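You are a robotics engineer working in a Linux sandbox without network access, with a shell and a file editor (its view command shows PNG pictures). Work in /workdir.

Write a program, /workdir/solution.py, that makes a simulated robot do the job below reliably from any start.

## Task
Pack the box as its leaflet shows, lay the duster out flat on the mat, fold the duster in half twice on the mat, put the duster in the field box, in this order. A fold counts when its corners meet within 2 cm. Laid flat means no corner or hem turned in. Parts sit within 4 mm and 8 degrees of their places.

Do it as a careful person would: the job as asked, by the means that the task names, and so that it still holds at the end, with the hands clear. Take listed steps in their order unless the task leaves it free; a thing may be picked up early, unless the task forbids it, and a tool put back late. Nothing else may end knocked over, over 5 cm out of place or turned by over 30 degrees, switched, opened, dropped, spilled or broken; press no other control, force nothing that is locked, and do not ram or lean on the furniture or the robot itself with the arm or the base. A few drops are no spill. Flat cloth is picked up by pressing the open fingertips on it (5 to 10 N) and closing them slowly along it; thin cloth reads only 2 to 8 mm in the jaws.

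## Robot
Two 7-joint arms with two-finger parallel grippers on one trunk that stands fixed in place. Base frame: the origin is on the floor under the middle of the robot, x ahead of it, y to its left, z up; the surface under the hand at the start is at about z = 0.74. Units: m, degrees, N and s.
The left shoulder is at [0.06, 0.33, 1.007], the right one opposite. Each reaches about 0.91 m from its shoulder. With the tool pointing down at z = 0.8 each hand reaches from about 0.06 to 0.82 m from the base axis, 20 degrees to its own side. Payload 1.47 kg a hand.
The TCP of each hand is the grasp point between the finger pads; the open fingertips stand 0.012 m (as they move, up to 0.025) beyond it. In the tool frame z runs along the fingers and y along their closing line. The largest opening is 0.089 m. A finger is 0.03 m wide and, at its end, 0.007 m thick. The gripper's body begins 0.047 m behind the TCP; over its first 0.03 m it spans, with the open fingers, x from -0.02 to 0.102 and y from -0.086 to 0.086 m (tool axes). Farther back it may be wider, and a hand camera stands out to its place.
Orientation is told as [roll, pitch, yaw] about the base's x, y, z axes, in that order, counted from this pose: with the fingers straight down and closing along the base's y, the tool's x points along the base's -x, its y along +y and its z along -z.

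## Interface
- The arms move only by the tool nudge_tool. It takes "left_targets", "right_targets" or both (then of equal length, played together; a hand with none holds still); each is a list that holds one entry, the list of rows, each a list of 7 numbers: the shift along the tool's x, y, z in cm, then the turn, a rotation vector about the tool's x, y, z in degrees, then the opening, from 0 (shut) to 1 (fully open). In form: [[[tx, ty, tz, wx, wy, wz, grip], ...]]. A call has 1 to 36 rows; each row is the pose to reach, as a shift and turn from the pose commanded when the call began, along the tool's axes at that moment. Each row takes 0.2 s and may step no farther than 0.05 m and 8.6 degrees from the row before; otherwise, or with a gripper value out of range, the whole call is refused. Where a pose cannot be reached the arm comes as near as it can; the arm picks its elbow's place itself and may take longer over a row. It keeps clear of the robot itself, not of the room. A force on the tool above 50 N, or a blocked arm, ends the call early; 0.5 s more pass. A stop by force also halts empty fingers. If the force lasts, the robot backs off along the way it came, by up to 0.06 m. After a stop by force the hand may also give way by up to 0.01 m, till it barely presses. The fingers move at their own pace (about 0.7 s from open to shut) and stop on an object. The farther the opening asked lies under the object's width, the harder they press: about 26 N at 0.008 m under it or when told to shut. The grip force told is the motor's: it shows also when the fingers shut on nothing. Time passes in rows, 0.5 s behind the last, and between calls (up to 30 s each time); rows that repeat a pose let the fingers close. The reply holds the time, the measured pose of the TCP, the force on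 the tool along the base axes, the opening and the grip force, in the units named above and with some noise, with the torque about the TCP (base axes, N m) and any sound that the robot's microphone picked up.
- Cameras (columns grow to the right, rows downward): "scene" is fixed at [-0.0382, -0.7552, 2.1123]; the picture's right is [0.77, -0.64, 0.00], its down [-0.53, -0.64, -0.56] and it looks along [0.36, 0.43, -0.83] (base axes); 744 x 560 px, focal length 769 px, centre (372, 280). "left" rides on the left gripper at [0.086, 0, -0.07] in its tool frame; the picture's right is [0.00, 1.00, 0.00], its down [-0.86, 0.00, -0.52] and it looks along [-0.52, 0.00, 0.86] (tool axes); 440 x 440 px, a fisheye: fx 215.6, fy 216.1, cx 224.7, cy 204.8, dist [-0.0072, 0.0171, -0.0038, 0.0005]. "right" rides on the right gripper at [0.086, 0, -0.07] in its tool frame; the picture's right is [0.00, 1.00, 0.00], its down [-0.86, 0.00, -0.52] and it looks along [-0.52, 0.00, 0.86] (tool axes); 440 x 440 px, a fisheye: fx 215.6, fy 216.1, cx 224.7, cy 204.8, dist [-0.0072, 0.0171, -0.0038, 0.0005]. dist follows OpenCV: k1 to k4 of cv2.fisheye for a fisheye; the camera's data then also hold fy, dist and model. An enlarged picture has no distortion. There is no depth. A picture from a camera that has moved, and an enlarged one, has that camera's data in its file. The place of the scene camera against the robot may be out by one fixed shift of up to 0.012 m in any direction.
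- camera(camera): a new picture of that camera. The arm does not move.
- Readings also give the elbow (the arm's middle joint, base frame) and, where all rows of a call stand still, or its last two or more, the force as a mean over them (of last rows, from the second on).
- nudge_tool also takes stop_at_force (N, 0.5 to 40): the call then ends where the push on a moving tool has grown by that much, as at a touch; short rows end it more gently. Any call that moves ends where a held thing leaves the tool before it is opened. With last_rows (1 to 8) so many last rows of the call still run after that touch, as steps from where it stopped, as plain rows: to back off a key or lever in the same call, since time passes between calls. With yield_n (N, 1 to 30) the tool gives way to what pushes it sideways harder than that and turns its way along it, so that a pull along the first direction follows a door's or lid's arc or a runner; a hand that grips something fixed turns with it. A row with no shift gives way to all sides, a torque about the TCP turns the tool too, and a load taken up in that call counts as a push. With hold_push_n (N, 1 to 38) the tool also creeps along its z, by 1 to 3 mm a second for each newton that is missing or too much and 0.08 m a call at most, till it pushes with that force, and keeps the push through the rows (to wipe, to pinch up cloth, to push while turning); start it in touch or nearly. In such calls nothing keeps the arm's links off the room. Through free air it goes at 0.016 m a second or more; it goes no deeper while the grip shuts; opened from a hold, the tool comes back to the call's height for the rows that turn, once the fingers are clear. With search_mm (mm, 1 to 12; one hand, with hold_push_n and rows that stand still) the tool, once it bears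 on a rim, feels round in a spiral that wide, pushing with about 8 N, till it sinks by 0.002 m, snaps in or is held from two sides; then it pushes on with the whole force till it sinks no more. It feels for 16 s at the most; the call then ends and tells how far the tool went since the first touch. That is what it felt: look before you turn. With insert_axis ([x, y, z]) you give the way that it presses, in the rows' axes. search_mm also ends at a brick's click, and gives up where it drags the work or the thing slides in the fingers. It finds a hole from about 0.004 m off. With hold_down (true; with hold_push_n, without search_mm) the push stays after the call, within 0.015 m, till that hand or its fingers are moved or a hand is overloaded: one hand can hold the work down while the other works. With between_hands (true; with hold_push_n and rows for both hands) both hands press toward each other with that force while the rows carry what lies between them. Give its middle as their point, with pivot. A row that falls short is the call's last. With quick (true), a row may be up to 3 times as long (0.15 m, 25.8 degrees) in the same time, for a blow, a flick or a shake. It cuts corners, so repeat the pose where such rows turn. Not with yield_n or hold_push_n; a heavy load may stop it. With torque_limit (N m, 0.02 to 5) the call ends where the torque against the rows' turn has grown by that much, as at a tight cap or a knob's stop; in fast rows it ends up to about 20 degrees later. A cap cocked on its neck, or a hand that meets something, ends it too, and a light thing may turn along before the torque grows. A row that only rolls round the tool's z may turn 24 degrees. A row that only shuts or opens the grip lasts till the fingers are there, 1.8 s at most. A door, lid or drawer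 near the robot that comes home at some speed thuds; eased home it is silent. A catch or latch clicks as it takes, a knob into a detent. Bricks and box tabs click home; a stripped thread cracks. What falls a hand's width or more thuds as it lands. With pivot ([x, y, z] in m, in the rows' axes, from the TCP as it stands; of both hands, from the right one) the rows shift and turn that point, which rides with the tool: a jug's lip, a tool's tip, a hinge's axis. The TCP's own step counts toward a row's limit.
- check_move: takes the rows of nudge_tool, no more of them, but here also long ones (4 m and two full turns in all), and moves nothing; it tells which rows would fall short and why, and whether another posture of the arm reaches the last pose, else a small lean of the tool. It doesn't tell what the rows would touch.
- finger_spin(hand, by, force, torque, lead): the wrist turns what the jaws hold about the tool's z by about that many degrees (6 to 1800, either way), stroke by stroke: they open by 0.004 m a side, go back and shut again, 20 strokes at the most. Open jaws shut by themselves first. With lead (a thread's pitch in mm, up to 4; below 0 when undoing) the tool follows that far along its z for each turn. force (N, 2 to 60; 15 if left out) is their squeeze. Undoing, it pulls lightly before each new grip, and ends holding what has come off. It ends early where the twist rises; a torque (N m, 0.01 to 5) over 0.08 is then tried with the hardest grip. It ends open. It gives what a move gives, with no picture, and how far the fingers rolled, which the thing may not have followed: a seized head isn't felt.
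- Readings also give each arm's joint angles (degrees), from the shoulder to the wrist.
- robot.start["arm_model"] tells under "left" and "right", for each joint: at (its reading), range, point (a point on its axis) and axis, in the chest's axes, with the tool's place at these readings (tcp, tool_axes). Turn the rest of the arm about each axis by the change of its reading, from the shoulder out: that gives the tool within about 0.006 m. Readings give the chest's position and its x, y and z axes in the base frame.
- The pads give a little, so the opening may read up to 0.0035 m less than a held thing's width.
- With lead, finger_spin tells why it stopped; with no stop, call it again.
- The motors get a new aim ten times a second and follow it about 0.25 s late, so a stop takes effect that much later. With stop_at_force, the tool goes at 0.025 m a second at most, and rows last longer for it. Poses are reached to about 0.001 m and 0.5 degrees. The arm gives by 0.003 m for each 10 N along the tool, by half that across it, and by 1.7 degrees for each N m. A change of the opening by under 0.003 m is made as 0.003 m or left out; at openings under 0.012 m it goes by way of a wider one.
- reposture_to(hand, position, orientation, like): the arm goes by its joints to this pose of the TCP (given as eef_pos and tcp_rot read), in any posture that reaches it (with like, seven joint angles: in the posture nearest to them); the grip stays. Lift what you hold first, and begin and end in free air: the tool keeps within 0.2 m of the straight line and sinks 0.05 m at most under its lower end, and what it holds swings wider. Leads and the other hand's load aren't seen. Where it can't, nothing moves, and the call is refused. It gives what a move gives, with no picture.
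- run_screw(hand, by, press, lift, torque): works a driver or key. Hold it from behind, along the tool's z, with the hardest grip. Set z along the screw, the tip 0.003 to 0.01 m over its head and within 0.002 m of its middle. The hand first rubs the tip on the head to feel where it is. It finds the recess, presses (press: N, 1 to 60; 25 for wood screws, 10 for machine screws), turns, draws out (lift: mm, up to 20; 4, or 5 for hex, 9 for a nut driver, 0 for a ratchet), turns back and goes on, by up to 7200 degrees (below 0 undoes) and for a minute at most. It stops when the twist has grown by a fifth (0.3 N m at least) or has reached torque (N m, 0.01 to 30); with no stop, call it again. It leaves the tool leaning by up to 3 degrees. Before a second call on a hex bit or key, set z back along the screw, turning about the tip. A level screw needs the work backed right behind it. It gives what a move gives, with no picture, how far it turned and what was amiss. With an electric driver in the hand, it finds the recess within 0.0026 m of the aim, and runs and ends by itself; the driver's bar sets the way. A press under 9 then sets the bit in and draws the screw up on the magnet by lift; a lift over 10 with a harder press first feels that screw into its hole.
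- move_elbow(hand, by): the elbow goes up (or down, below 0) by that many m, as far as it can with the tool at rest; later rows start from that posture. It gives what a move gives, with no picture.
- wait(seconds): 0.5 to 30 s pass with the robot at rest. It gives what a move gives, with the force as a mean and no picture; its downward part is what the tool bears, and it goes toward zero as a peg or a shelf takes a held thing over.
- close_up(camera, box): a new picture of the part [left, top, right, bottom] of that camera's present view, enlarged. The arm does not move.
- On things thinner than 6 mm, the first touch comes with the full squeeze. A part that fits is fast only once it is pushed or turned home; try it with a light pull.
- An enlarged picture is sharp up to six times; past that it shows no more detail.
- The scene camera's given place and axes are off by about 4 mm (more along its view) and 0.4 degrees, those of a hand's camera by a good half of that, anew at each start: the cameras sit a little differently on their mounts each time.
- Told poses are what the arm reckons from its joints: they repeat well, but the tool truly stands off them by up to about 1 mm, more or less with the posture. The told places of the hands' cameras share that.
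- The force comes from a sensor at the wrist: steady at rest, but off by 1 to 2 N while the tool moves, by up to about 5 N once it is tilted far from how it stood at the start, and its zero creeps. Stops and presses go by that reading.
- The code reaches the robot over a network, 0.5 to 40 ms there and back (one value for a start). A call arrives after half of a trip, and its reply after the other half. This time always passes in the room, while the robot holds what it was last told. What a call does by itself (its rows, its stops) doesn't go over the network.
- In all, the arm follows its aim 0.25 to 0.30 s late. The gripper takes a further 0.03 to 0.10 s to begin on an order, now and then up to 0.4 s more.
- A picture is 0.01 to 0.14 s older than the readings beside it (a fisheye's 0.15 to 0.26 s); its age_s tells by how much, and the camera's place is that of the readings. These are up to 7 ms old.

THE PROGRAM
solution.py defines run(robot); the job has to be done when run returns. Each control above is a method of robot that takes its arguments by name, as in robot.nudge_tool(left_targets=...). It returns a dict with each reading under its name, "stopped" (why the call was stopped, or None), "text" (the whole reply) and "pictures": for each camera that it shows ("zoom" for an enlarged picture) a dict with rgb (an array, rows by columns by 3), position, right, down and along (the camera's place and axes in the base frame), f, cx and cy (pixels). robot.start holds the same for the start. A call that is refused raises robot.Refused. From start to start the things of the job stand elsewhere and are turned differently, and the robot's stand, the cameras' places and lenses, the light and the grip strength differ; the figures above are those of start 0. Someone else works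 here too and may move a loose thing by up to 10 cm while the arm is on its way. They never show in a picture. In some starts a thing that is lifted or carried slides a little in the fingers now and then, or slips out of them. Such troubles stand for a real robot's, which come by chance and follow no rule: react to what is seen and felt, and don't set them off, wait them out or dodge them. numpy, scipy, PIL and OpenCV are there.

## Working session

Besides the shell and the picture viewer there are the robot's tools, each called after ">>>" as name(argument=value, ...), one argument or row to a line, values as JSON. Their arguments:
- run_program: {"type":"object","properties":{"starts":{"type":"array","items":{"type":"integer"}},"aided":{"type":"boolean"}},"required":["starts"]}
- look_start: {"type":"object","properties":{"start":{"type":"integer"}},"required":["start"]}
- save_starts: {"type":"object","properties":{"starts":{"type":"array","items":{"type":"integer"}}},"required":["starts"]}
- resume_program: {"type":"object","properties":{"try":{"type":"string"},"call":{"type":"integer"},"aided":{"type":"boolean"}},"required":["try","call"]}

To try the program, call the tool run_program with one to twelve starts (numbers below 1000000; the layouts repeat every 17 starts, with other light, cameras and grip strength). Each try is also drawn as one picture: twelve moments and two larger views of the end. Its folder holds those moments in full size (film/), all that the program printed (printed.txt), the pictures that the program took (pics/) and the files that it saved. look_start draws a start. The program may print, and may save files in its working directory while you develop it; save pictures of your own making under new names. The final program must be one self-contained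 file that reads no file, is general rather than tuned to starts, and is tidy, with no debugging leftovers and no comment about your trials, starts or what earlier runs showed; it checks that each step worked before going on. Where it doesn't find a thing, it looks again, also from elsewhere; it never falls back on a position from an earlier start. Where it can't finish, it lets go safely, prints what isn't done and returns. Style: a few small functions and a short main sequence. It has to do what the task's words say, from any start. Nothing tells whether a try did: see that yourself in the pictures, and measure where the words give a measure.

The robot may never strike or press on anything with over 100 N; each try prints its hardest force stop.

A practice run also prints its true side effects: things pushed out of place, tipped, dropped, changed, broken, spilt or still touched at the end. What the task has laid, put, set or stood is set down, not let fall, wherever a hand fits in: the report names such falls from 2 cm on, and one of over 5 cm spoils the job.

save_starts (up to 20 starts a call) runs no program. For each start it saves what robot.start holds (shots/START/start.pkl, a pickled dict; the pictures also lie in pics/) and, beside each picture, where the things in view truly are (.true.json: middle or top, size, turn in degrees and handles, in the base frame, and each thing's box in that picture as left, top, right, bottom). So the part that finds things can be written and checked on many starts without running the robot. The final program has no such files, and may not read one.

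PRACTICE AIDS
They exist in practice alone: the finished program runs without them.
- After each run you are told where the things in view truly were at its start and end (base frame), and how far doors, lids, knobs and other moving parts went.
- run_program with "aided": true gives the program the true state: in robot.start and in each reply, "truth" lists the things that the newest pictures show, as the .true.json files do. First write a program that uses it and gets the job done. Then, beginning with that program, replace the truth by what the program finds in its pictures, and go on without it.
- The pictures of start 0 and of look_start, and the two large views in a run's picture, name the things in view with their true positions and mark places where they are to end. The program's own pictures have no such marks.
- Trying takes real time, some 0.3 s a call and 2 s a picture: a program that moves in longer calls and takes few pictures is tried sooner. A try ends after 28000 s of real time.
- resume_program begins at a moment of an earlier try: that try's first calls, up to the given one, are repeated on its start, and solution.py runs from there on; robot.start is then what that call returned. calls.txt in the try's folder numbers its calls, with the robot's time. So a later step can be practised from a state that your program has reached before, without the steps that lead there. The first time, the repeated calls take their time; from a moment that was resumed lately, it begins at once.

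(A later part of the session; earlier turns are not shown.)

>>> run_program(
  starts=[0,1,2,3,4,6,7,8,9,10,15,16],
  aided=true,
)

```text
start 0: the program crashed; ended at 4 s after 3 calls; force stops 0; side effects: none; picture: runs/006_start0/film.png
truly, at the start (base frame, m): flight pack middle [0.559, -0.413, 0.795], turned 65.0 degrees; flight pack middle [0.641, -0.461, 0.795], turned 174.0 degrees; glue bottle middle [0.597, -0.539, 0.791], turned -156.0 degrees; propeller tube middle [0.635, -0.395, 0.807], turned -169.0 degrees; cell checker middle [0.542, -0.545, 0.778], turned 3.0 degrees; duster middle [0.694, 0.086, 0.761], its own corners [[0.65, 0.173, 0.741], [0.605, 0.092, 0.754], [0.756, -0.012, 0.8], [0.741, 0.162, 0.745]], 17% lying open; mat top [0.482, 0.024, 0.74], turned -90.0 degrees; field box top [0.343, -0.421, 0.746], turned -90.0 degrees; charging chart middle [0.243, -0.764, 0.873], turned 0.0 degrees; field box middle [0.375, -0.421, 0.763], turned -90.0 degrees
truly, at the end (base frame, m): flight pack middle [0.559, -0.413, 0.795], turned 65.0 degrees; flight pack middle [0.641, -0.461, 0.795], turned 174.0 degrees; glue bottle middle [0.597, -0.539, 0.791], turned -156.0 degrees; propeller tube middle [0.635, -0.395, 0.807], turned -169.0 degrees; cell checker middle [0.542, -0.545, 0.778], turned 3.0 degrees; duster middle [0.694, 0.086, 0.761], its own corners [[0.65, 0.173, 0.741], [0.605, 0.092, 0.754], [0.756, -0.012, 0.8], [0.741, 0.162, 0.745]], 17% lying open; mat top [0.482, 0.024, 0.74], turned -90.0 degrees; field box top [0.343, -0.421, 0.746], turned -90.0 degrees; field box middle [0.375, -0.421, 0.763], turned -90.0 degrees; carton of horns middle [0.937, 0.02, 1.236], turned -90.0 degrees;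 field box leaflet middle [0.807, -0.334, 0.873], turned -98.0 degrees; carton of spinners middle [0.937, -0.076, 1.238], turned -88.0 degrees
Traceback (most recent call last):
  File "solution.py", line 395, in run
    o = d.look('left', [0.62, d.mat[1]], (0.2, 0.22))
  File "solution.py", line 297, in look
    return Outline(self.arms.zoom(hand, box_points(centre, half, TABLE)), self.plan, self.allowed)
                   ~~~~~~~~~~~~~~^^^^^^^^^^^^^^^^^^^^^^^^^^^^^^^^^^^^^^^
  File "solution.py", line 148, in zoom
    note('picture', self.state)
    ~~~~^^^^^^^^^^^^^^^^^^^^^^^
  File "solution.py", line 209, in note
    s = f"  picture sim {w[1]['time_s']}" + (f" TRUTH {d[0]['own_corners']} open {d[0]['lies_open']} top {d[0]['top_z']}" if d else '')
                         ~~~~^^^^^^^^^^
KeyError: 'time_s'

start 1: the program crashed; ended at 4 s after 3 calls; force stops 0; side effects: none; picture: runs/006_start1/film.png
truly, at the start (base frame, m): flight pack middle [0.572, -0.334, 0.795], turned -120.0 degrees; flight pack middle [0.675, -0.358, 0.795], turned 35.0 degrees; glue bottle middle [0.562, -0.432, 0.791], turned 102.0 degrees; propeller tube middle [0.646, -0.458, 0.807], turned 151.0 degrees; cell checker middle [0.619, -0.533, 0.778], turned 120.0 degrees; duster middle [0.592, 0.066, 0.761], its own corners [[0.542, 0.159, 0.741], [0.497, 0.099, 0.747], [0.696, -0.058, 0.741], [0.589, 0.12, 0.749]], 20% lying open; mat top [0.482, 0.024, 0.74], turned -90.0 degrees; field box top [0.343, -0.421, 0.746], turned -90.0 degrees; charging chart middle [0.243, -0.764, 0.873], turned 0.0 degrees; field box middle [0.375, -0.421, 0.763], turned -90.0 degrees
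truly, at the end (base frame, m): flight pack middle [0.572, -0.334, 0.795], turned -120.0 degrees; flight pack middle [0.675, -0.358, 0.795], turned 35.0 degrees; glue bottle middle [0.562, -0.432, 0.791], turned 102.0 degrees; propeller tube middle [0.646, -0.458, 0.807], turned 151.0 degrees; cell checker middle [0.619, -0.533, 0.778], turned 120.0 degrees; duster middle [0.592, 0.066, 0.761], its own corners [[0.542, 0.159, 0.741], [0.497, 0.099, 0.747], [0.696, -0.058, 0.741], [0.589, 0.12, 0.749]], 20% lying open; mat top [0.482, 0.024, 0.74], turned -90.0 degrees; field box top [0.343, -0.421, 0.746], turned -90.0 degrees; field box middle [0.375, -0.421, 0.763], turned -90.0 degrees; field box leaflet middle [0.831, -0.359, 0.873], turned -97.0 degrees
Traceback (most recent call last):
  File "solution.py", line 395, in run
    o = d.look('left', [0.62, d.mat[1]], (0.2, 0.22))
  File "solution.py", line 297, in look
    return Outline(self.arms.zoom(hand, box_points(centre, half, TABLE)), self.plan, self.allowed)
                   ~~~~~~~~~~~~~~^^^^^^^^^^^^^^^^^^^^^^^^^^^^^^^^^^^^^^^
  File "solution.py", line 148, in zoom
    note('picture', self.state)
    ~~~~^^^^^^^^^^^^^^^^^^^^^^^
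  File "solution.py", line 209, in note
    s = f"  picture sim {w[1]['time_s']}" + (f" TRUTH {d[0]['own_corners']} open {d[0]['lies_open']} top {d[0]['top_z']}" if d else '')
                         ~~~~^^^^^^^^^^
KeyError: 'time_s'

start 2: the program crashed; ended at 4 s after 3 calls; force stops 0; side effects: none; picture: runs/006_start2/film.png
truly, at the start (base frame, m): flight pack middle [0.556, -0.217, 0.795], turned -31.0 degrees; flight pack middle [0.603, -0.375, 0.795], turned -69.0 degrees; glue bottle middle [0.565, -0.317, 0.791], turned 136.0 degrees; propeller tube middle [0.665, -0.21, 0.807], turned 82.0 degrees; cell checker middle [0.558, -0.449, 0.778], turned 124.0 degrees; duster middle [0.619, 0.193, 0.762], its own corners [[0.566, 0.287, 0.741], [0.531, 0.225, 0.753], [0.707, 0.058, 0.744], [0.609, 0.256, 0.763]], 20% lying open; mat top [0.482, 0.124, 0.74], turned -90.0 degrees; field box top [0.343, -0.321, 0.746], turned -90.0 degrees; charging chart middle [0.243, -0.664, 0.873], turned 0.0 degrees; field box middle [0.375, -0.321, 0.763], turned -90.0 degrees
truly, at the end (base frame, m): flight pack middle [0.556, -0.217, 0.795], turned -31.0 degrees; flight pack middle [0.603, -0.375, 0.795], turned -69.0 degrees; glue bottle middle [0.565, -0.317, 0.791], turned 136.0 degrees; propeller tube middle [0.665, -0.21, 0.807], turned 82.0 degrees; cell checker middle [0.558, -0.449, 0.778], turned 124.0 degrees; duster middle [0.619, 0.193, 0.762], its own corners [[0.566, 0.287, 0.741], [0.531, 0.225, 0.753], [0.707, 0.058, 0.744], [0.609, 0.256, 0.763]], 20% lying open; mat top [0.482, 0.124, 0.74], turned -90.0 degrees; field box top [0.343, -0.321, 0.746], turned -90.0 degrees; field box middle [0.375, -0.321, 0.763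], turned -90.0 degrees
Traceback (most recent call last):
  File "solution.py", line 395, in run
    o = d.look('left', [0.62, d.mat[1]], (0.2, 0.22))
  File "solution.py", line 297, in look
    return Outline(self.arms.zoom(hand, box_points(centre, half, TABLE)), self.plan, self.allowed)
                   ~~~~~~~~~~~~~~^^^^^^^^^^^^^^^^^^^^^^^^^^^^^^^^^^^^^^^
  File "solution.py", line 148, in zoom
    note('picture', self.state)
    ~~~~^^^^^^^^^^^^^^^^^^^^^^^
  File "solution.py", line 209, in note
    s = f"  picture sim {w[1]['time_s']}" + (f" TRUTH {d[0]['own_corners']} open {d[0]['lies_open']} top {d[0]['top_z']}" if d else '')
                         ~~~~^^^^^^^^^^
KeyError: 'time_s'

start 3: the program crashed; ended at 4 s after 3 calls; force stops 0; side effects: none; picture: runs/006_start3/film.png
truly, at the start (base frame, m): flight pack middle [0.554, -0.442, 0.795], turned -119.0 degrees; flight pack middle [0.633, -0.552, 0.795], turned -25.0 degrees; glue bottle middle [0.626, -0.492, 0.791], turned 41.0 degrees; propeller tube middle [0.604, -0.364, 0.807], turned 176.0 degrees; cell checker middle [0.622, -0.287, 0.778], turned -72.0 degrees; duster middle [0.666, 0.005, 0.762], its own corners [[0.605, 0.087, 0.741], [0.569, 0.022, 0.747], [0.776, -0.113, 0.746], [0.716, 0.078, 0.741]], 19% lying open; mat top [0.482, 0.024, 0.74], turned -90.0 degrees; field box top [0.344, -0.421, 0.746], turned -90.0 degrees; charging chart middle [0.243, -0.764, 0.873], turned 0.0 degrees; field box middle [0.375, -0.421, 0.763], turned -90.0 degrees; folded teal t-shirt middle [0.378, 0.461, 0.771], turned -89.0 degrees
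truly, at the end (base frame, m): flight pack middle [0.554, -0.442, 0.795], turned -119.0 degrees; flight pack middle [0.633, -0.552, 0.795], turned -25.0 degrees; glue bottle middle [0.626, -0.492, 0.791], turned 41.0 degrees; propeller tube middle [0.604, -0.364, 0.807], turned 176.0 degrees; cell checker middle [0.622, -0.287, 0.778], turned -72.0 degrees; duster middle [0.666, 0.005, 0.762], its own corners [[0.605, 0.087, 0.741], [0.569, 0.022, 0.747], [0.776, -0.113, 0.746], [0.716, 0.078, 0.741]], 19% lying open; mat top [0.482, 0.024, 0.74], turned -90.0 degrees; field box top [0.344, -0.421, 0.746], turned -90.0 degrees; field box middle [0.375, -0.421, 0.763], turned -90.0 degrees
Traceback (most recent call last):
  File "solution.py", line 395, in run
    o = d.look('left', [0.62, d.mat[1]], (0.2, 0.22))
  File "solution.py", line 297, in look
    return Outline(self.arms.zoom(hand, box_points(centre, half, TABLE)), self.plan, self.allowed)
                   ~~~~~~~~~~~~~~^^^^^^^^^^^^^^^^^^^^^^^^^^^^^^^^^^^^^^^
  File "solution.py", line 148, in zoom
    note('picture', self.state)
    ~~~~^^^^^^^^^^^^^^^^^^^^^^^
  File "solution.py", line 209, in note
    s = f"  picture sim {w[1]['time_s']}" + (f" TRUTH {d[0]['own_corners']} open {d[0]['lies_open']} top {d[0]['top_z']}" if d else '')
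                         ~~~~^^^^^^^^^^
KeyError: 'time_s'

start 4: the program crashed; ended at 4 s after 3 calls; force stops 0; side effects: none; picture: runs/006_start4/film.png
truly, at the start (base frame, m): flight pack middle [0.573, -0.399, 0.795], turned -76.0 degrees; flight pack middle [0.629, -0.392, 0.795], turned -90.0 degrees; glue bottle middle [0.649, -0.498, 0.791], turned 60.0 degrees; propeller tube middle [0.657, -0.307, 0.807], turned -171.0 degrees; cell checker middle [0.582, -0.488, 0.778], turned 131.0 degrees; duster middle [0.688, 0.021, 0.763], its own corners [[0.624, 0.107, 0.741], [0.597, 0.017, 0.748], [0.799, -0.068, 0.741], [0.64, 0.078, 0.784]], 18% lying open; mat top [0.482, 0.024, 0.74], turned -90.0 degrees; field box top [0.343, -0.421, 0.746], turned -90.0 degrees; field box middle [0.375, -0.421, 0.763], turned -90.0 degrees; field box leaflet middle [0.861, -0.318, 0.873], turned -95.0 degrees; teal t-shirt middle [0.881, 0.114, 0.779], its own corners (two of the hem, then the upper outer ends) [[0.8, 0.119, 0.746], [0.876, 0.137, 0.745], [0.897, 0.015, 0.745], [0.82, 0.187, 0.747]], the middle of its top edge [0.973, 0.061, 0.746], 17% lying open; laundry tub middle [0.872, 0.104, 0.782], turned -90.0 degrees; folded teal t-shirt middle [0.378, 0.461, 0.771], turned -89.0 degrees; folded teal t-shirt middle [0.376, 0.453, 0.75], turned -91.0 degrees
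truly, at the end (base frame, m): flight pack middle [0.573, -0.399, 0.795], turned -76.0 degrees; flight pack middle [0.629, -0.392, 0.795], turned -90.0 degrees; glue bottle middle [0.649, -0.498, 0.791], turned 60.0 degrees; propeller tube middle [0.657, -0.307, 0.807], turned -171.0 degrees; cell checker middle [0.582, -0.488, 0.778], turned 131.0 degrees; duster middle [0.688, 0.021, 0.763], its own corners [[0.624, 0.107, 0.741], [0.597, 0.017, 0.748], [0.799, -0.068, 0.741], [0.64, 0.078, 0.784]], 18% lying open; mat top [0.482, 0.024, 0.74], turned -90.0 degrees; field box top [0.343, -0.421, 0.746], turned -90.0 degrees; field box middle [0.375, -0.421, 0.763], turned -90.0 degrees; carton of clevises middle [0.937, 0.116, 1.224], turned -93.0 degrees; carton of horns middle [0.937, 0.02, 1.236], turned -90.0 degrees; carton of hinges middle [0.937, 0.205, 1.239], turned -91.0 degrees; carton of spinners middle [0.937, -0.076, 1.238], turned -88.0 degrees
Traceback (most recent call last):
  File "solution.py", line 395, in run
    o = d.look('left', [0.62, d.mat[1]], (0.2, 0.22))
  File "solution.py", line 297, in look
    return Outline(self.arms.zoom(hand, box_points(centre, half, TABLE)), self.plan, self.allowed)
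                   ~~~~~~~~~~~~~~^^^^^^^^^^^^^^^^^^^^^^^^^^^^^^^^^^^^^^^
  File "solution.py", line 148, in zoom
    note('picture', self.state)
    ~~~~^^^^^^^^^^^^^^^^^^^^^^^
  File "solution.py", line 209, in note
    s = f"  picture sim {w[1]['time_s']}" + (f" TRUTH {d[0]['own_corners']} open {d[0]['lies_open']} top {d[0]['top_z']}" if d else '')
                         ~~~~^^^^^^^^^^
KeyError: 'time_s'

start 6: the program crashed; ended at 4 s after 3 calls; force stops 0; side effects: none; picture: runs/006_start6/film.png
truly, at the start (base frame, m): flight pack middle [0.563, -0.31, 0.795], turned 49.0 degrees; flight pack middle [0.556, -0.393, 0.795], turned 65.0 degrees; glue bottle middle [0.686, -0.542, 0.791], turned -160.0 degrees; propeller tube middle [0.649, -0.461, 0.807], turned 117.0 degrees; cell checker middle [0.677, -0.316, 0.778], turned -128.0 degrees; duster middle [0.652, 0.01, 0.763], its own corners [[0.598, 0.089, 0.741], [0.559, 0.022, 0.747], [0.758, -0.084, 0.763], [0.623, 0.066, 0.781]], 18% lying open; mat top [0.482, 0.024, 0.74], turned -90.0 degrees; field box top [0.343, -0.421, 0.746], turned -90.0 degrees; charging chart middle [0.243, -0.764, 0.873], turned 0.0 degrees; field box middle [0.375, -0.421, 0.763], turned -90.0 degrees
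truly, at the end (base frame, m): flight pack middle [0.563, -0.31, 0.795], turned 49.0 degrees; flight pack middle [0.556, -0.393, 0.795], turned 65.0 degrees; glue bottle middle [0.686, -0.542, 0.791], turned -160.0 degrees; propeller tube middle [0.649, -0.461, 0.807], turned 117.0 degrees; cell checker middle [0.677, -0.316, 0.778], turned -128.0 degrees; duster middle [0.652, 0.01, 0.763], its own corners [[0.598, 0.089, 0.741], [0.559, 0.022, 0.747], [0.758, -0.084, 0.763], [0.623, 0.066, 0.781]], 18% lying open; mat top [0.482, 0.024, 0.74], turned -90.0 degrees; field box top [0.343, -0.421, 0.746], turned -90.0 degrees; field box middle [0.375, -0.421, 0.763], turned -90.0 degrees; carton of spinners middle [0.937, -0.076, 1.238], turned -88.0 degrees
Traceback (most recent call last):
  File "solution.py", line 395, in run
    o = d.look('left', [0.62, d.mat[1]], (0.2, 0.22))
  File "solution.py", line 297, in look
    return Outline(self.arms.zoom(hand, box_points(centre, half, TABLE)), self.plan, self.allowed)
                   ~~~~~~~~~~~~~~^^^^^^^^^^^^^^^^^^^^^^^^^^^^^^^^^^^^^^^
  File "solution.py", line 148, in zoom
    note('picture', self.state)
    ~~~~^^^^^^^^^^^^^^^^^^^^^^^
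  File "solution.py", line 209, in note
    s = f"  picture sim {w[1]['time_s']}" + (f" TRUTH {d[0]['own_corners']} open {d[0]['lies_open']} top {d[0]['top_z']}" if d else '')
                         ~~~~^^^^^^^^^^
KeyError: 'time_s'

start 7: the program crashed; ended at 4 s after 3 calls; force stops 0; side effects: none; picture: runs/006_start7/film.png
truly, at the start (base frame, m): flight pack middle [0.472, -0.585, 0.795], turned -90.0 degrees; flight pack middle [0.597, -0.318, 0.795], turned 163.0 degrees; glue bottle middle [0.671, -0.346, 0.791], turned 14.0 degrees; propeller tube middle [0.554, -0.459, 0.807], turned 107.0 degrees; cell checker middle [0.664, -0.404, 0.778], turned 81.0 degrees; duster middle [0.58, 0.056, 0.76], its own corners [[0.527, 0.15, 0.741], [0.481, 0.082, 0.748], [0.683, -0.082, 0.741], [0.572, 0.126, 0.747]], 20% lying open; mat top [0.482, 0.024, 0.74], turned -90.0 degrees; field box top [0.343, -0.421, 0.746], turned -90.0 degrees; charging chart middle [0.243, -0.764, 0.873], turned 0.0 degrees; field box middle [0.375, -0.421, 0.763], turned -90.0 degrees
truly, at the end (base frame, m): flight pack middle [0.472, -0.585, 0.795], turned -90.0 degrees; flight pack middle [0.597, -0.318, 0.795], turned 163.0 degrees; glue bottle middle [0.671, -0.346, 0.791], turned 14.0 degrees; propeller tube middle [0.554, -0.459, 0.807], turned 107.0 degrees; cell checker middle [0.664, -0.404, 0.778], turned 81.0 degrees; duster middle [0.58, 0.056, 0.76], its own corners [[0.527, 0.15, 0.741], [0.481, 0.082, 0.748], [0.683, -0.082, 0.741], [0.572, 0.126, 0.747]], 20% lying open; mat top [0.482, 0.024, 0.74], turned -90.0 degrees; field box top [0.343, -0.421, 0.746], turned -90.0 degrees; field box middle [0.375, -0.421, 0.763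], turned -90.0 degrees; carton of spinners middle [0.937, -0.076, 1.238], turned -88.0 degrees
Traceback (most recent call last):
  File "solution.py", line 395, in run
    o = d.look('left', [0.62, d.mat[1]], (0.2, 0.22))
  File "solution.py", line 297, in look
    return Outline(self.arms.zoom(hand, box_points(centre, half, TABLE)), self.plan, self.allowed)
                   ~~~~~~~~~~~~~~^^^^^^^^^^^^^^^^^^^^^^^^^^^^^^^^^^^^^^^
  File "solution.py", line 148, in zoom
    note('picture', self.state)
    ~~~~^^^^^^^^^^^^^^^^^^^^^^^
  File "solution.py", line 209, in note
    s = f"  picture sim {w[1]['time_s']}" + (f" TRUTH {d[0]['own_corners']} open {d[0]['lies_open']} top {d[0]['top_z']}" if d else '')
                         ~~~~^^^^^^^^^^
KeyError: 'time_s'

start 8: the program crashed; ended at 4 s after 3 calls; force stops 0; side effects: none; picture: runs/006_start8/film.png
truly, at the start (base frame, m): flight pack middle [0.686, -0.327, 0.795], turned -131.0 degrees; flight pack middle [0.547, -0.287, 0.795], turned 8.0 degrees; glue bottle middle [0.567, -0.233, 0.791], turned 123.0 degrees; propeller tube middle [0.64, -0.191, 0.807], turned -92.0 degrees; cell checker middle [0.679, -0.441, 0.778], turned 87.0 degrees; duster middle [0.673, 0.103, 0.763], its own corners [[0.62, 0.199, 0.741], [0.57, 0.119, 0.751], [0.777, 0.001, 0.741], [0.668, 0.119, 0.791]], 17% lying open; mat top [0.482, 0.124, 0.74], turned -90.0 degrees; field box top [0.343, -0.321, 0.746], turned -90.0 degrees; charging chart middle [0.243, -0.664, 0.873], turned 0.0 degrees; teal t-shirt middle [0.881, 0.214, 0.779], its own corners (two of the hem, then the upper outer ends) [[0.8, 0.219, 0.746], [0.876, 0.237, 0.745], [0.897, 0.115, 0.745], [0.82, 0.287, 0.747]], the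 middle of its top edge [0.973, 0.161, 0.746], 17% lying open; laundry tub middle [0.872, 0.204, 0.782], turned -90.0 degrees; field box middle [0.375, -0.321, 0.763], turned -90.0 degrees; folded teal t-shirt middle [0.378, 0.561, 0.771], turned -89.0 degrees; folded teal t-shirt middle [0.376, 0.553, 0.75], turned -91.0 degrees; carton of clevises middle [0.937, 0.216, 1.224], turned -93.0 degrees; carton of hinges middle [0.937, 0.305, 1.239], turned -91.0 degrees
truly, at the end (base frame, m): flight pack middle [0.686, -0.327, 0.795], turned -131.0 degrees; flight pack middle [0.547, -0.287, 0.795], turned 8.0 degrees; glue bottle middle [0.567, -0.233, 0.791], turned 123.0 degrees; propeller tube middle [0.64, -0.191, 0.807], turned -92.0 degrees; cell checker middle [0.679, -0.441, 0.778], turned 87.0 degrees; duster middle [0.673, 0.103, 0.763], its own corners [[0.62, 0.199, 0.741], [0.57, 0.119, 0.751], [0.777, 0.001, 0.741], [0.668, 0.119, 0.791]], 17% lying open; mat top [0.482, 0.124, 0.74], turned -90.0 degrees; field box top [0.343, -0.321, 0.746], turned -90.0 degrees; field box middle [0.375, -0.321, 0.763], turned -90.0 degrees; carton of clevises middle [0.937, 0.216, 1.224], turned -93.0 degrees; carton of horns middle [0.937, 0.12, 1.236], turned -90.0 degrees; carton of hinges middle [0.937, 0.305, 1.239], turned -91.0 degrees; carton of spinners middle [0.937, 0.024, 1.238], turned -88.0 degrees
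Traceback (most recent call last):
  File "solution.py", line 395, in run
    o = d.look('left', [0.62, d.mat[1]], (0.2, 0.22))
  File "solution.py", line 297, in look
    return Outline(self.arms.zoom(hand, box_points(centre, half, TABLE)), self.plan, self.allowed)
                   ~~~~~~~~~~~~~~^^^^^^^^^^^^^^^^^^^^^^^^^^^^^^^^^^^^^^^
  File "solution.py", line 148, in zoom
    note('picture', self.state)
    ~~~~^^^^^^^^^^^^^^^^^^^^^^^
  File "solution.py", line 209, in note
    s = f"  picture sim {w[1]['time_s']}" + (f" TRUTH {d[0]['own_corners']} open {d[0]['lies_open']} top {d[0]['top_z']}" if d else '')
                         ~~~~^^^^^^^^^^
KeyError: 'time_s'

start 9: the program crashed; ended at 4 s after 3 calls; force stops 0; side effects: none; picture: runs/006_start9/film.png
truly, at the start (base frame, m): flight pack middle [0.635, -0.551, 0.795], turned 59.0 degrees; flight pack middle [0.504, -0.59, 0.795], turned -6.0 degrees; glue bottle middle [0.565, -0.504, 0.791], turned -115.0 degrees; propeller tube middle [0.555, -0.348, 0.807], turned 18.0 degrees; cell checker middle [0.601, -0.406, 0.778], turned 90.0 degrees; duster middle [0.575, 0.004, 0.76], its own corners [[0.536, 0.104, 0.741], [0.478, 0.043, 0.741], [0.647, -0.127, 0.741], [0.701, 0.019, 0.741]], 22% lying open; mat top [0.482, 0.024, 0.74], turned -90.0 degrees; field box top [0.343, -0.421, 0.746], turned -90.0 degrees; charging chart middle [0.243, -0.764, 0.873], turned 0.0 degrees; field box middle [0.375, -0.421, 0.763], turned -90.0 degrees
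truly, at the end (base frame, m): flight pack middle [0.635, -0.551, 0.795], turned 59.0 degrees; flight pack middle [0.504, -0.59, 0.795], turned -6.0 degrees; glue bottle middle [0.565, -0.504, 0.791], turned -115.0 degrees; propeller tube middle [0.555, -0.348, 0.807], turned 18.0 degrees; cell checker middle [0.601, -0.406, 0.778], turned 90.0 degrees; duster middle [0.575, 0.004, 0.76], its own corners [[0.536, 0.104, 0.741], [0.478, 0.043, 0.741], [0.647, -0.127, 0.741], [0.701, 0.019, 0.741]], 22% lying open; mat top [0.482, 0.024, 0.74], turned -90.0 degrees; field box top [0.343, -0.421, 0.746], turned -90.0 degrees; field box middle [0.375, -0.421, 0.763], turned -90.0 degrees; carton of horns middle [0.937, 0.02, 1.236], turned -90.0 degrees; carton of spinners middle [0.937, -0.076, 1.238], turned -88.0 degrees
Traceback (most recent call last):
  File "solution.py", line 395, in run
    o = d.look('left', [0.62, d.mat[1]], (0.2, 0.22))
  File "solution.py", line 297, in look
    return Outline(self.arms.zoom(hand, box_points(centre, half, TABLE)), self.plan, self.allowed)
                   ~~~~~~~~~~~~~~^^^^^^^^^^^^^^^^^^^^^^^^^^^^^^^^^^^^^^^
  File "solution.py", line 148, in zoom
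    note('picture', self.state)
    ~~~~^^^^^^^^^^^^^^^^^^^^^^^
  File "solution.py", line 209, in note
    s = f"  picture sim {w[1]['time_s']}" + (f" TRUTH {d[0]['own_corners']} open {d[0]['lies_open']} top {d[0]['top_z']}" if d else '')
                         ~~~~^^^^^^^^^^
KeyError: 'time_s'

start 10: the program crashed; ended at 4 s after 3 calls; force stops 0; side effects: none; picture: runs/006_start10/film.png
truly, at the start (base frame, m): flight pack middle [0.562, -0.365, 0.795], turned 36.0 degrees; flight pack middle [0.653, -0.39, 0.795], turned -30.0 degrees; glue bottle middle [0.546, -0.492, 0.791], turned 172.0 degrees; propeller tube middle [0.584, -0.287, 0.807], turned -164.0 degrees; cell checker middle [0.676, -0.285, 0.778], turned 1.0 degrees; duster middle [0.607, 0.083, 0.761], its own corners [[0.535, 0.173, 0.741], [0.513, 0.097, 0.752], [0.699, -0.016, 0.741], [0.605, 0.16, 0.762]], 20% lying open; mat top [0.482, 0.074, 0.74], turned -90.0 degrees; field box top [0.343, -0.371, 0.746], turned -90.0 degrees; field box middle [0.375, -0.371, 0.763], turned -90.0 degrees; field box leaflet middle [0.858, -0.288, 0.873], turned -93.0 degrees
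truly, at the end (base frame, m): flight pack middle [0.562, -0.365, 0.795], turned 36.0 degrees; flight pack middle [0.653, -0.39, 0.795], turned -30.0 degrees; glue bottle middle [0.546, -0.492, 0.791], turned 172.0 degrees; propeller tube middle [0.584, -0.287, 0.807], turned -164.0 degrees; cell checker middle [0.676, -0.285, 0.778], turned 1.0 degrees; duster middle [0.607, 0.083, 0.761], its own corners [[0.535, 0.173, 0.741], [0.513, 0.097, 0.752], [0.699, -0.016, 0.741], [0.605, 0.16, 0.762]], 20% lying open; mat top [0.482, 0.074, 0.74], turned -90.0 degrees; field box top [0.343, -0.371, 0.746], turned -90.0 degrees; field box middle [0.375, -0.371, 0.763], turned -90.0 degrees
Traceback (most recent call last):
  File "solution.py", line 395, in run
    o = d.look('left', [0.62, d.mat[1]], (0.2, 0.22))
  File "solution.py", line 297, in look
    return Outline(self.arms.zoom(hand, box_points(centre, half, TABLE)), self.plan, self.allowed)
                   ~~~~~~~~~~~~~~^^^^^^^^^^^^^^^^^^^^^^^^^^^^^^^^^^^^^^^
  File "solution.py", line 148, in zoom
    note('picture', self.state)
    ~~~~^^^^^^^^^^^^^^^^^^^^^^^
  File "solution.py", line 209, in note
    s = f"  picture sim {w[1]['time_s']}" + (f" TRUTH {d[0]['own_corners']} open {d[0]['lies_open']} top {d[0]['top_z']}" if d else '')
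                         ~~~~^^^^^^^^^^
KeyError: 'time_s'

start 15: the program crashed; ended at 4 s after 3 calls; force stops 0; side effects: none; picture: runs/006_start15/film.png
truly, at the start (base frame, m): flight pack middle [0.558, -0.376, 0.795], turned 163.0 degrees; flight pack middle [0.67, -0.433, 0.795], turned 2.0 degrees; glue bottle middle [0.695, -0.307, 0.791], turned 88.0 degrees; propeller tube middle [0.64, -0.329, 0.807], turned -62.0 degrees; cell checker middle [0.545, -0.591, 0.778], turned 18.0 degrees; duster middle [0.614, 0.017, 0.761], its own corners [[0.553, 0.107, 0.741], [0.524, 0.035, 0.745], [0.737, -0.085, 0.741], [0.591, 0.059, 0.781]], 18% lying open; mat top [0.482, 0.024, 0.74], turned -90.0 degrees; field box top [0.344, -0.421, 0.746], turned -90.0 degrees; field box middle [0.375, -0.421, 0.763], turned -90.0 degrees
truly, at the end (base frame, m): flight pack middle [0.558, -0.376, 0.795], turned 163.0 degrees; flight pack middle [0.67, -0.433, 0.795], turned 2.0 degrees; glue bottle middle [0.695, -0.307, 0.791], turned 88.0 degrees; propeller tube middle [0.64, -0.329, 0.807], turned -62.0 degrees; cell checker middle [0.545, -0.591, 0.778], turned 18.0 degrees; duster middle [0.614, 0.017, 0.761], its own corners [[0.553, 0.107, 0.741], [0.524, 0.035, 0.745], [0.737, -0.085, 0.741], [0.591, 0.059, 0.781]], 18% lying open; mat top [0.482, 0.024, 0.74], turned -90.0 degrees; field box top [0.344, -0.421, 0.746], turned -90.0 degrees; field box middle [0.375, -0.421, 0.763], turned -90.0 degrees
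Traceback (most recent call last):
  File "solution.py", line 395, in run
    o = d.look('left', [0.62, d.mat[1]], (0.2, 0.22))
  File "solution.py", line 297, in look
    return Outline(self.arms.zoom(hand, box_points(centre, half, TABLE)), self.plan, self.allowed)
                   ~~~~~~~~~~~~~~^^^^^^^^^^^^^^^^^^^^^^^^^^^^^^^^^^^^^^^
  File "solution.py", line 148, in zoom
    note('picture', self.state)
    ~~~~^^^^^^^^^^^^^^^^^^^^^^^
  File "solution.py", line 209, in note
    s = f"  picture sim {w[1]['time_s']}" + (f" TRUTH {d[0]['own_corners']} open {d[0]['lies_open']} top {d[0]['top_z']}" if d else '')
                         ~~~~^^^^^^^^^^
KeyError: 'time_s'

start 16: the program crashed; ended at 4 s after 3 calls; force stops 0; side effects: none; picture: runs/006_start16/film.png
truly, at the start (base frame, m): flight pack middle [0.552, -0.423, 0.795], turned -77.0 degrees; flight pack middle [0.62, -0.469, 0.795], turned 43.0 degrees; glue bottle middle [0.632, -0.526, 0.791], turned 77.0 degrees; propeller tube middle [0.649, -0.312, 0.807], turned 134.0 degrees; cell checker middle [0.557, -0.355, 0.778], turned -84.0 degrees; duster middle [0.622, 0.074, 0.762], its own corners [[0.565, 0.154, 0.741], [0.529, 0.101, 0.741], [0.732, -0.02, 0.745], [0.603, 0.13, 0.754]], 18% lying open; mat top [0.482, 0.024, 0.74], turned -90.0 degrees; field box top [0.343, -0.421, 0.746], turned -90.0 degrees; charging chart middle [0.243, -0.764, 0.873], turned 0.0 degrees; field box middle [0.375, -0.421, 0.763], turned -90.0 degrees
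truly, at the end (base frame, m): flight pack middle [0.552, -0.423, 0.795], turned -77.0 degrees; flight pack middle [0.62, -0.469, 0.795], turned 43.0 degrees; glue bottle middle [0.632, -0.526, 0.791], turned 77.0 degrees; propeller tube middle [0.649, -0.312, 0.807], turned 134.0 degrees; cell checker middle [0.557, -0.355, 0.778], turned -84.0 degrees; duster middle [0.622, 0.074, 0.762], its own corners [[0.565, 0.154, 0.741], [0.529, 0.101, 0.741], [0.732, -0.02, 0.745], [0.603, 0.13, 0.754]], 18% lying open; mat top [0.482, 0.024, 0.74], turned -90.0 degrees; field box top [0.343, -0.421, 0.746], turned -90.0 degrees; field box middle [0.375, -0.421, 0.763], turned -90.0 degrees; carton of spinners middle [0.937, -0.076, 1.238], turned -88.0 degrees
Traceback (most recent call last):
  File "solution.py", line 395, in run
    o = d.look('left', [0.62, d.mat[1]], (0.2, 0.22))
  File "solution.py", line 297, in look
    return Outline(self.arms.zoom(hand, box_points(centre, half, TABLE)), self.plan, self.allowed)
                   ~~~~~~~~~~~~~~^^^^^^^^^^^^^^^^^^^^^^^^^^^^^^^^^^^^^^^
  File "solution.py", line 148, in zoom
    note('picture', self.state)
    ~~~~^^^^^^^^^^^^^^^^^^^^^^^
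  File "solution.py", line 209, in note
    s = f"  picture sim {w[1]['time_s']}" + (f" TRUTH {d[0]['own_corners']} open {d[0]['lies_open']} top {d[0]['top_z']}" if d else '')
                         ~~~~^^^^^^^^^^
KeyError: 'time_s'
```

```bash
ls /workdir/runs/006_start0
```

```text
calls.txt
film
film.png
log.txt
pics
printed.txt
solution.py
```

```bash
cd /workdir; ls; ls dev runs; cat dev/core.py
```

```text
dev
pics
runs
shots
solution.py
start0
tmp
dev:
base.py
cloth1.py
core.py
debug.py
e1.py
e2.py
e3.py
fake.py
mont.py
tools.py

runs:
002_start15
003_start15
004_start1
004_start15
004_start7
004_start9
005_start0
005_start1
005_start11
005_start13
005_start14
005_start15
005_start16
005_start3
005_start4
005_start6
005_start7
005_start9
006_start0
006_start1
006_start10
006_start15
006_start16
006_start2
006_start3
006_start4
006_start6
006_start7
006_start8
006_start9
import numpy as np
import cv2
from scipy import ndimage, optimize
from scipy.spatial.transform import Rotation as Rot

TABLE = 0.74
HANDS = ('left', 'right')
SIDE = {'left': 1, 'right': -1}
OTHER = {'left': 'right', 'right': 'left'}
SHOULDER = {'left': np.array([0.06, 0.33, 1.007]), 'right': np.array([0.06, -0.33, 1.007])}
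FULL_OPEN = 0.0887
TOOL_DOWN = np.diag([-1.0, 1.0, -1.0])


class Trouble(Exception):
    """A step could not be done."""


def note(*words):
    pass


def unit(deg):
    return np.array([np.cos(np.radians(deg)), np.sin(np.radians(deg))])


def bearing(v):
    return float(np.degrees(np.arctan2(v[1], v[0])))


def wrap(deg, period=360):
    return (deg + period / 2) % period - period / 2


def dist(a, b):
    return float(np.linalg.norm(np.asarray(a) - np.asarray(b)))


def orient(yaw, lean=(0, 0)):
    """Tool axes for a yaw and a lean (degrees, the level direction in which the fingers point)."""
    tilt = Rot.from_rotvec([lean[1], -lean[0], 0], degrees=True)
    return (tilt * Rot.from_euler('z', yaw, degrees=True)).as_matrix() @ TOOL_DOWN


def azimuth(hand, p):
    return bearing(np.asarray(p[:2]) - SHOULDER[hand][:2])


def wrist_span(hand, p, lean=(0, 0)):
    """Distance from the shoulder to the wrist; the arm is straight at 0.649 m."""
    z = orient(0, lean)[:, 2]
    w = np.asarray(p) - 0.247 * z - SHOULDER[hand]
    return np.hypot(w @ z, np.linalg.norm(w - (w @ z) * z) - 0.076)


def lean_to_reach(hand, p, span=0.62):
    out = unit(azimuth(hand, p))
    return out * next((a for a in range(0, 80, 2) if wrist_span(hand, p, out * a) < span), 80)


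def pose(p, yaw, lean=(0, 0), grip=0.0):
    return np.array([*p, yaw, *lean, grip], float)


class Arms:
    """Moves the hands through poses [x, y, z, yaw, lean x, lean y, grip]; yaw counts whole turns of the wrist."""

    def __init__(self, robot):
        self.robot = robot
        self.state = robot.start
        self.grip = {h: min(1.0, self.width(h) / FULL_OPEN) for h in HANDS}

    def pos(self, hand):
        return np.array(self.state[hand + '_eef_pos'], float)

    def axes(self, hand):
        return Rot.from_euler('xyz', self.state[hand + '_tcp_rot'], degrees=True).as_matrix() @ TOOL_DOWN

    def force(self, hand):
        return np.array(self.state[hand + '_force'], float)

    def width(self, hand):
        return self.state[hand + '_gripper_width']

    def now(self, hand):
        axes = self.axes(hand)
        z = axes[:, 2]
        lean = unit(bearing(z)) * np.degrees(np.arccos(np.clip(-z[2], -1, 1)))
        yaw = -bearing((orient(0, lean).T @ axes)[:, 0])
        guess = azimuth(hand, self.pos(hand)) + 180 + SIDE[hand] * self.state[hand + '_joint angles'][6]
        return pose(self.pos(hand), guess + wrap(yaw - guess), lean, self.grip[hand])

    def but(self, hand, p=None, yaw=None, lean=None, grip=None):
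        """The present pose with some of its parts changed."""
        q = self.now(hand)
        for part, value in ((slice(0, 3), p), (3, yaw), (slice(4, 6), lean), (6, grip)):
            if value is not None:
                q[part] = value
        return q

    def send(self, rows, **options):
        for hand, poses in rows.items():
            p, axes = self.pos(hand), self.axes(hand)
            options[hand + '_targets'] = [[
                np.r_[axes.T @ (q[:3] - p) * 100,
                      Rot.from_matrix(axes.T @ orient(q[3], q[4:6])).as_rotvec(degrees=True),
                      np.clip(q[6], 0, 1)].tolist() for q in poses]]
            self.grip[hand] = poses[-1][6]
        self.state = self.robot.nudge_tool(**options)
        note('sent', self.state, len(poses))

    def move(self, ways, step=0.045, turn=8.0, **options):
        """Plays lists of waypoints, one list a hand, together. Tells whether all hands arrived."""
        if options.get('quick'):
            step, turn = 2 * step, 2.5 * turn
        rows = {h: [self.now(h)] for h in ways}
        for k in range(max(len(w) for w in ways.values())):
            legs = {h: (rows[h][-1], w[min(k, len(w) - 1)]) for h, w in ways.items()}
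            n = max(max(dist(a[:3], b[:3]) / step, np.linalg.norm(a[3:6] - b[3:6]) / turn * 1.05, 1) for a, b in legs.values())
            n = int(np.ceil(n))
            for h, (a, b) in legs.items():
                rows[h] += [a + (b - a) * i / n for i in range(1, n + 1)]
        rows = {h: r[1:] for h, r in rows.items()}
        while True:
            n = min(next((i for i, q in enumerate(r[:36]) if np.linalg.norm(q[3:6] - self.now(h)[3:6]) > 165), 36)
                    for h, r in rows.items())
            part = {h: r[:n] for h, r in rows.items()}
            rows = {h: r[n:] for h, r in rows.items()}
            self.send(part, **options)
            if self.state['stopped'] or any(dist(self.pos(h), r[-1][:3]) > 0.012 for h, r in part.items()):
                note('short', {h: (self.now(h), r[-1]) for h, r in part.items()})
                return False
            if not any(rows.values()):
                return True

    def picture(self, camera):
        self.state = self.robot.camera(camera=camera)
        note('picture', self.state)
        return self.state['pictures'][camera]

    def zoom(self, camera, points):
        """An enlarged picture that just holds these points."""
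        cam = lens(self, camera)
        uv = project(cam, np.asarray(points, float))
        size = np.array(cam['rgb'].shape[1::-1])
        lo, hi = np.clip(uv.min(0), 0, size - 20), np.clip(uv.max(0), 20, size)
        self.state = self.robot.close_up(camera=camera, box=[int(v) for v in (*lo, *np.maximum(hi, lo + 19))])
        note('picture', self.state)
        return self.state['pictures']['zoom']


def lens(arms, camera):
    """The camera's data at the present pose, good enough to aim an enlargement."""
    cam = dict(arms.robot.start['pictures'][camera])
    if camera != 'scene':
        axes = arms.axes(camera)
        cam.update(position=arms.pos(camera) + axes @ [0.086, 0, -0.07], right=axes[:, 1],
                   down=axes @ [-0.855, 0, -0.518], along=axes @ [-0.518, 0, 0.855])
    return cam


def project(pic, points):
    d = np.asarray(points, float) - pic['position']
    x, y, z = d @ pic['right'], d @ pic['down'], d @ pic['along']
    if pic.get('model') == 'fisheye':
        r = np.hypot(x, y) + 1e-12
        t = np.arctan2(r, z)
        scale = t * np.polyval([*pic['dist'][::-1], 1], t * t) / r
    else:
        scale = 1 / np.maximum(z, 1e-3)
    return np.stack([pic['cx'] + pic['f'] * scale * x, pic['cy'] + pic.get('fy', pic['f']) * scale * y], -1)


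def sample(pic, points, image=None):
    """The picture's colours at a grid of points in space; black outside the picture."""
    uv = (project(pic, points) - 0.5).astype(np.float32)
    return cv2.remap(pic['rgb'] if image is None else image, uv[..., 0], uv[..., 1], cv2.INTER_LINEAR)


class Plan:
    """A level grid; rows run along x and columns along y."""

    def __init__(self, centre, half, z=TABLE, res=0.001):
        self.res, self.origin = res, np.asarray(centre[:2]) - half
        n = np.round(2 * np.broadcast_to(half, 2) / res).astype(int)
        x, y = np.meshgrid(*(self.origin[i] + res * np.arange(n[i]) for i in (0, 1)), indexing='ij')
        self.points = np.dstack([x, y, np.full_like(x, z)])

    def xy(self, pixels):
        """Base coordinates of (column, row) pixels."""
        return self.origin + self.res * np.asarray(pixels, float)[..., ::-1]
```

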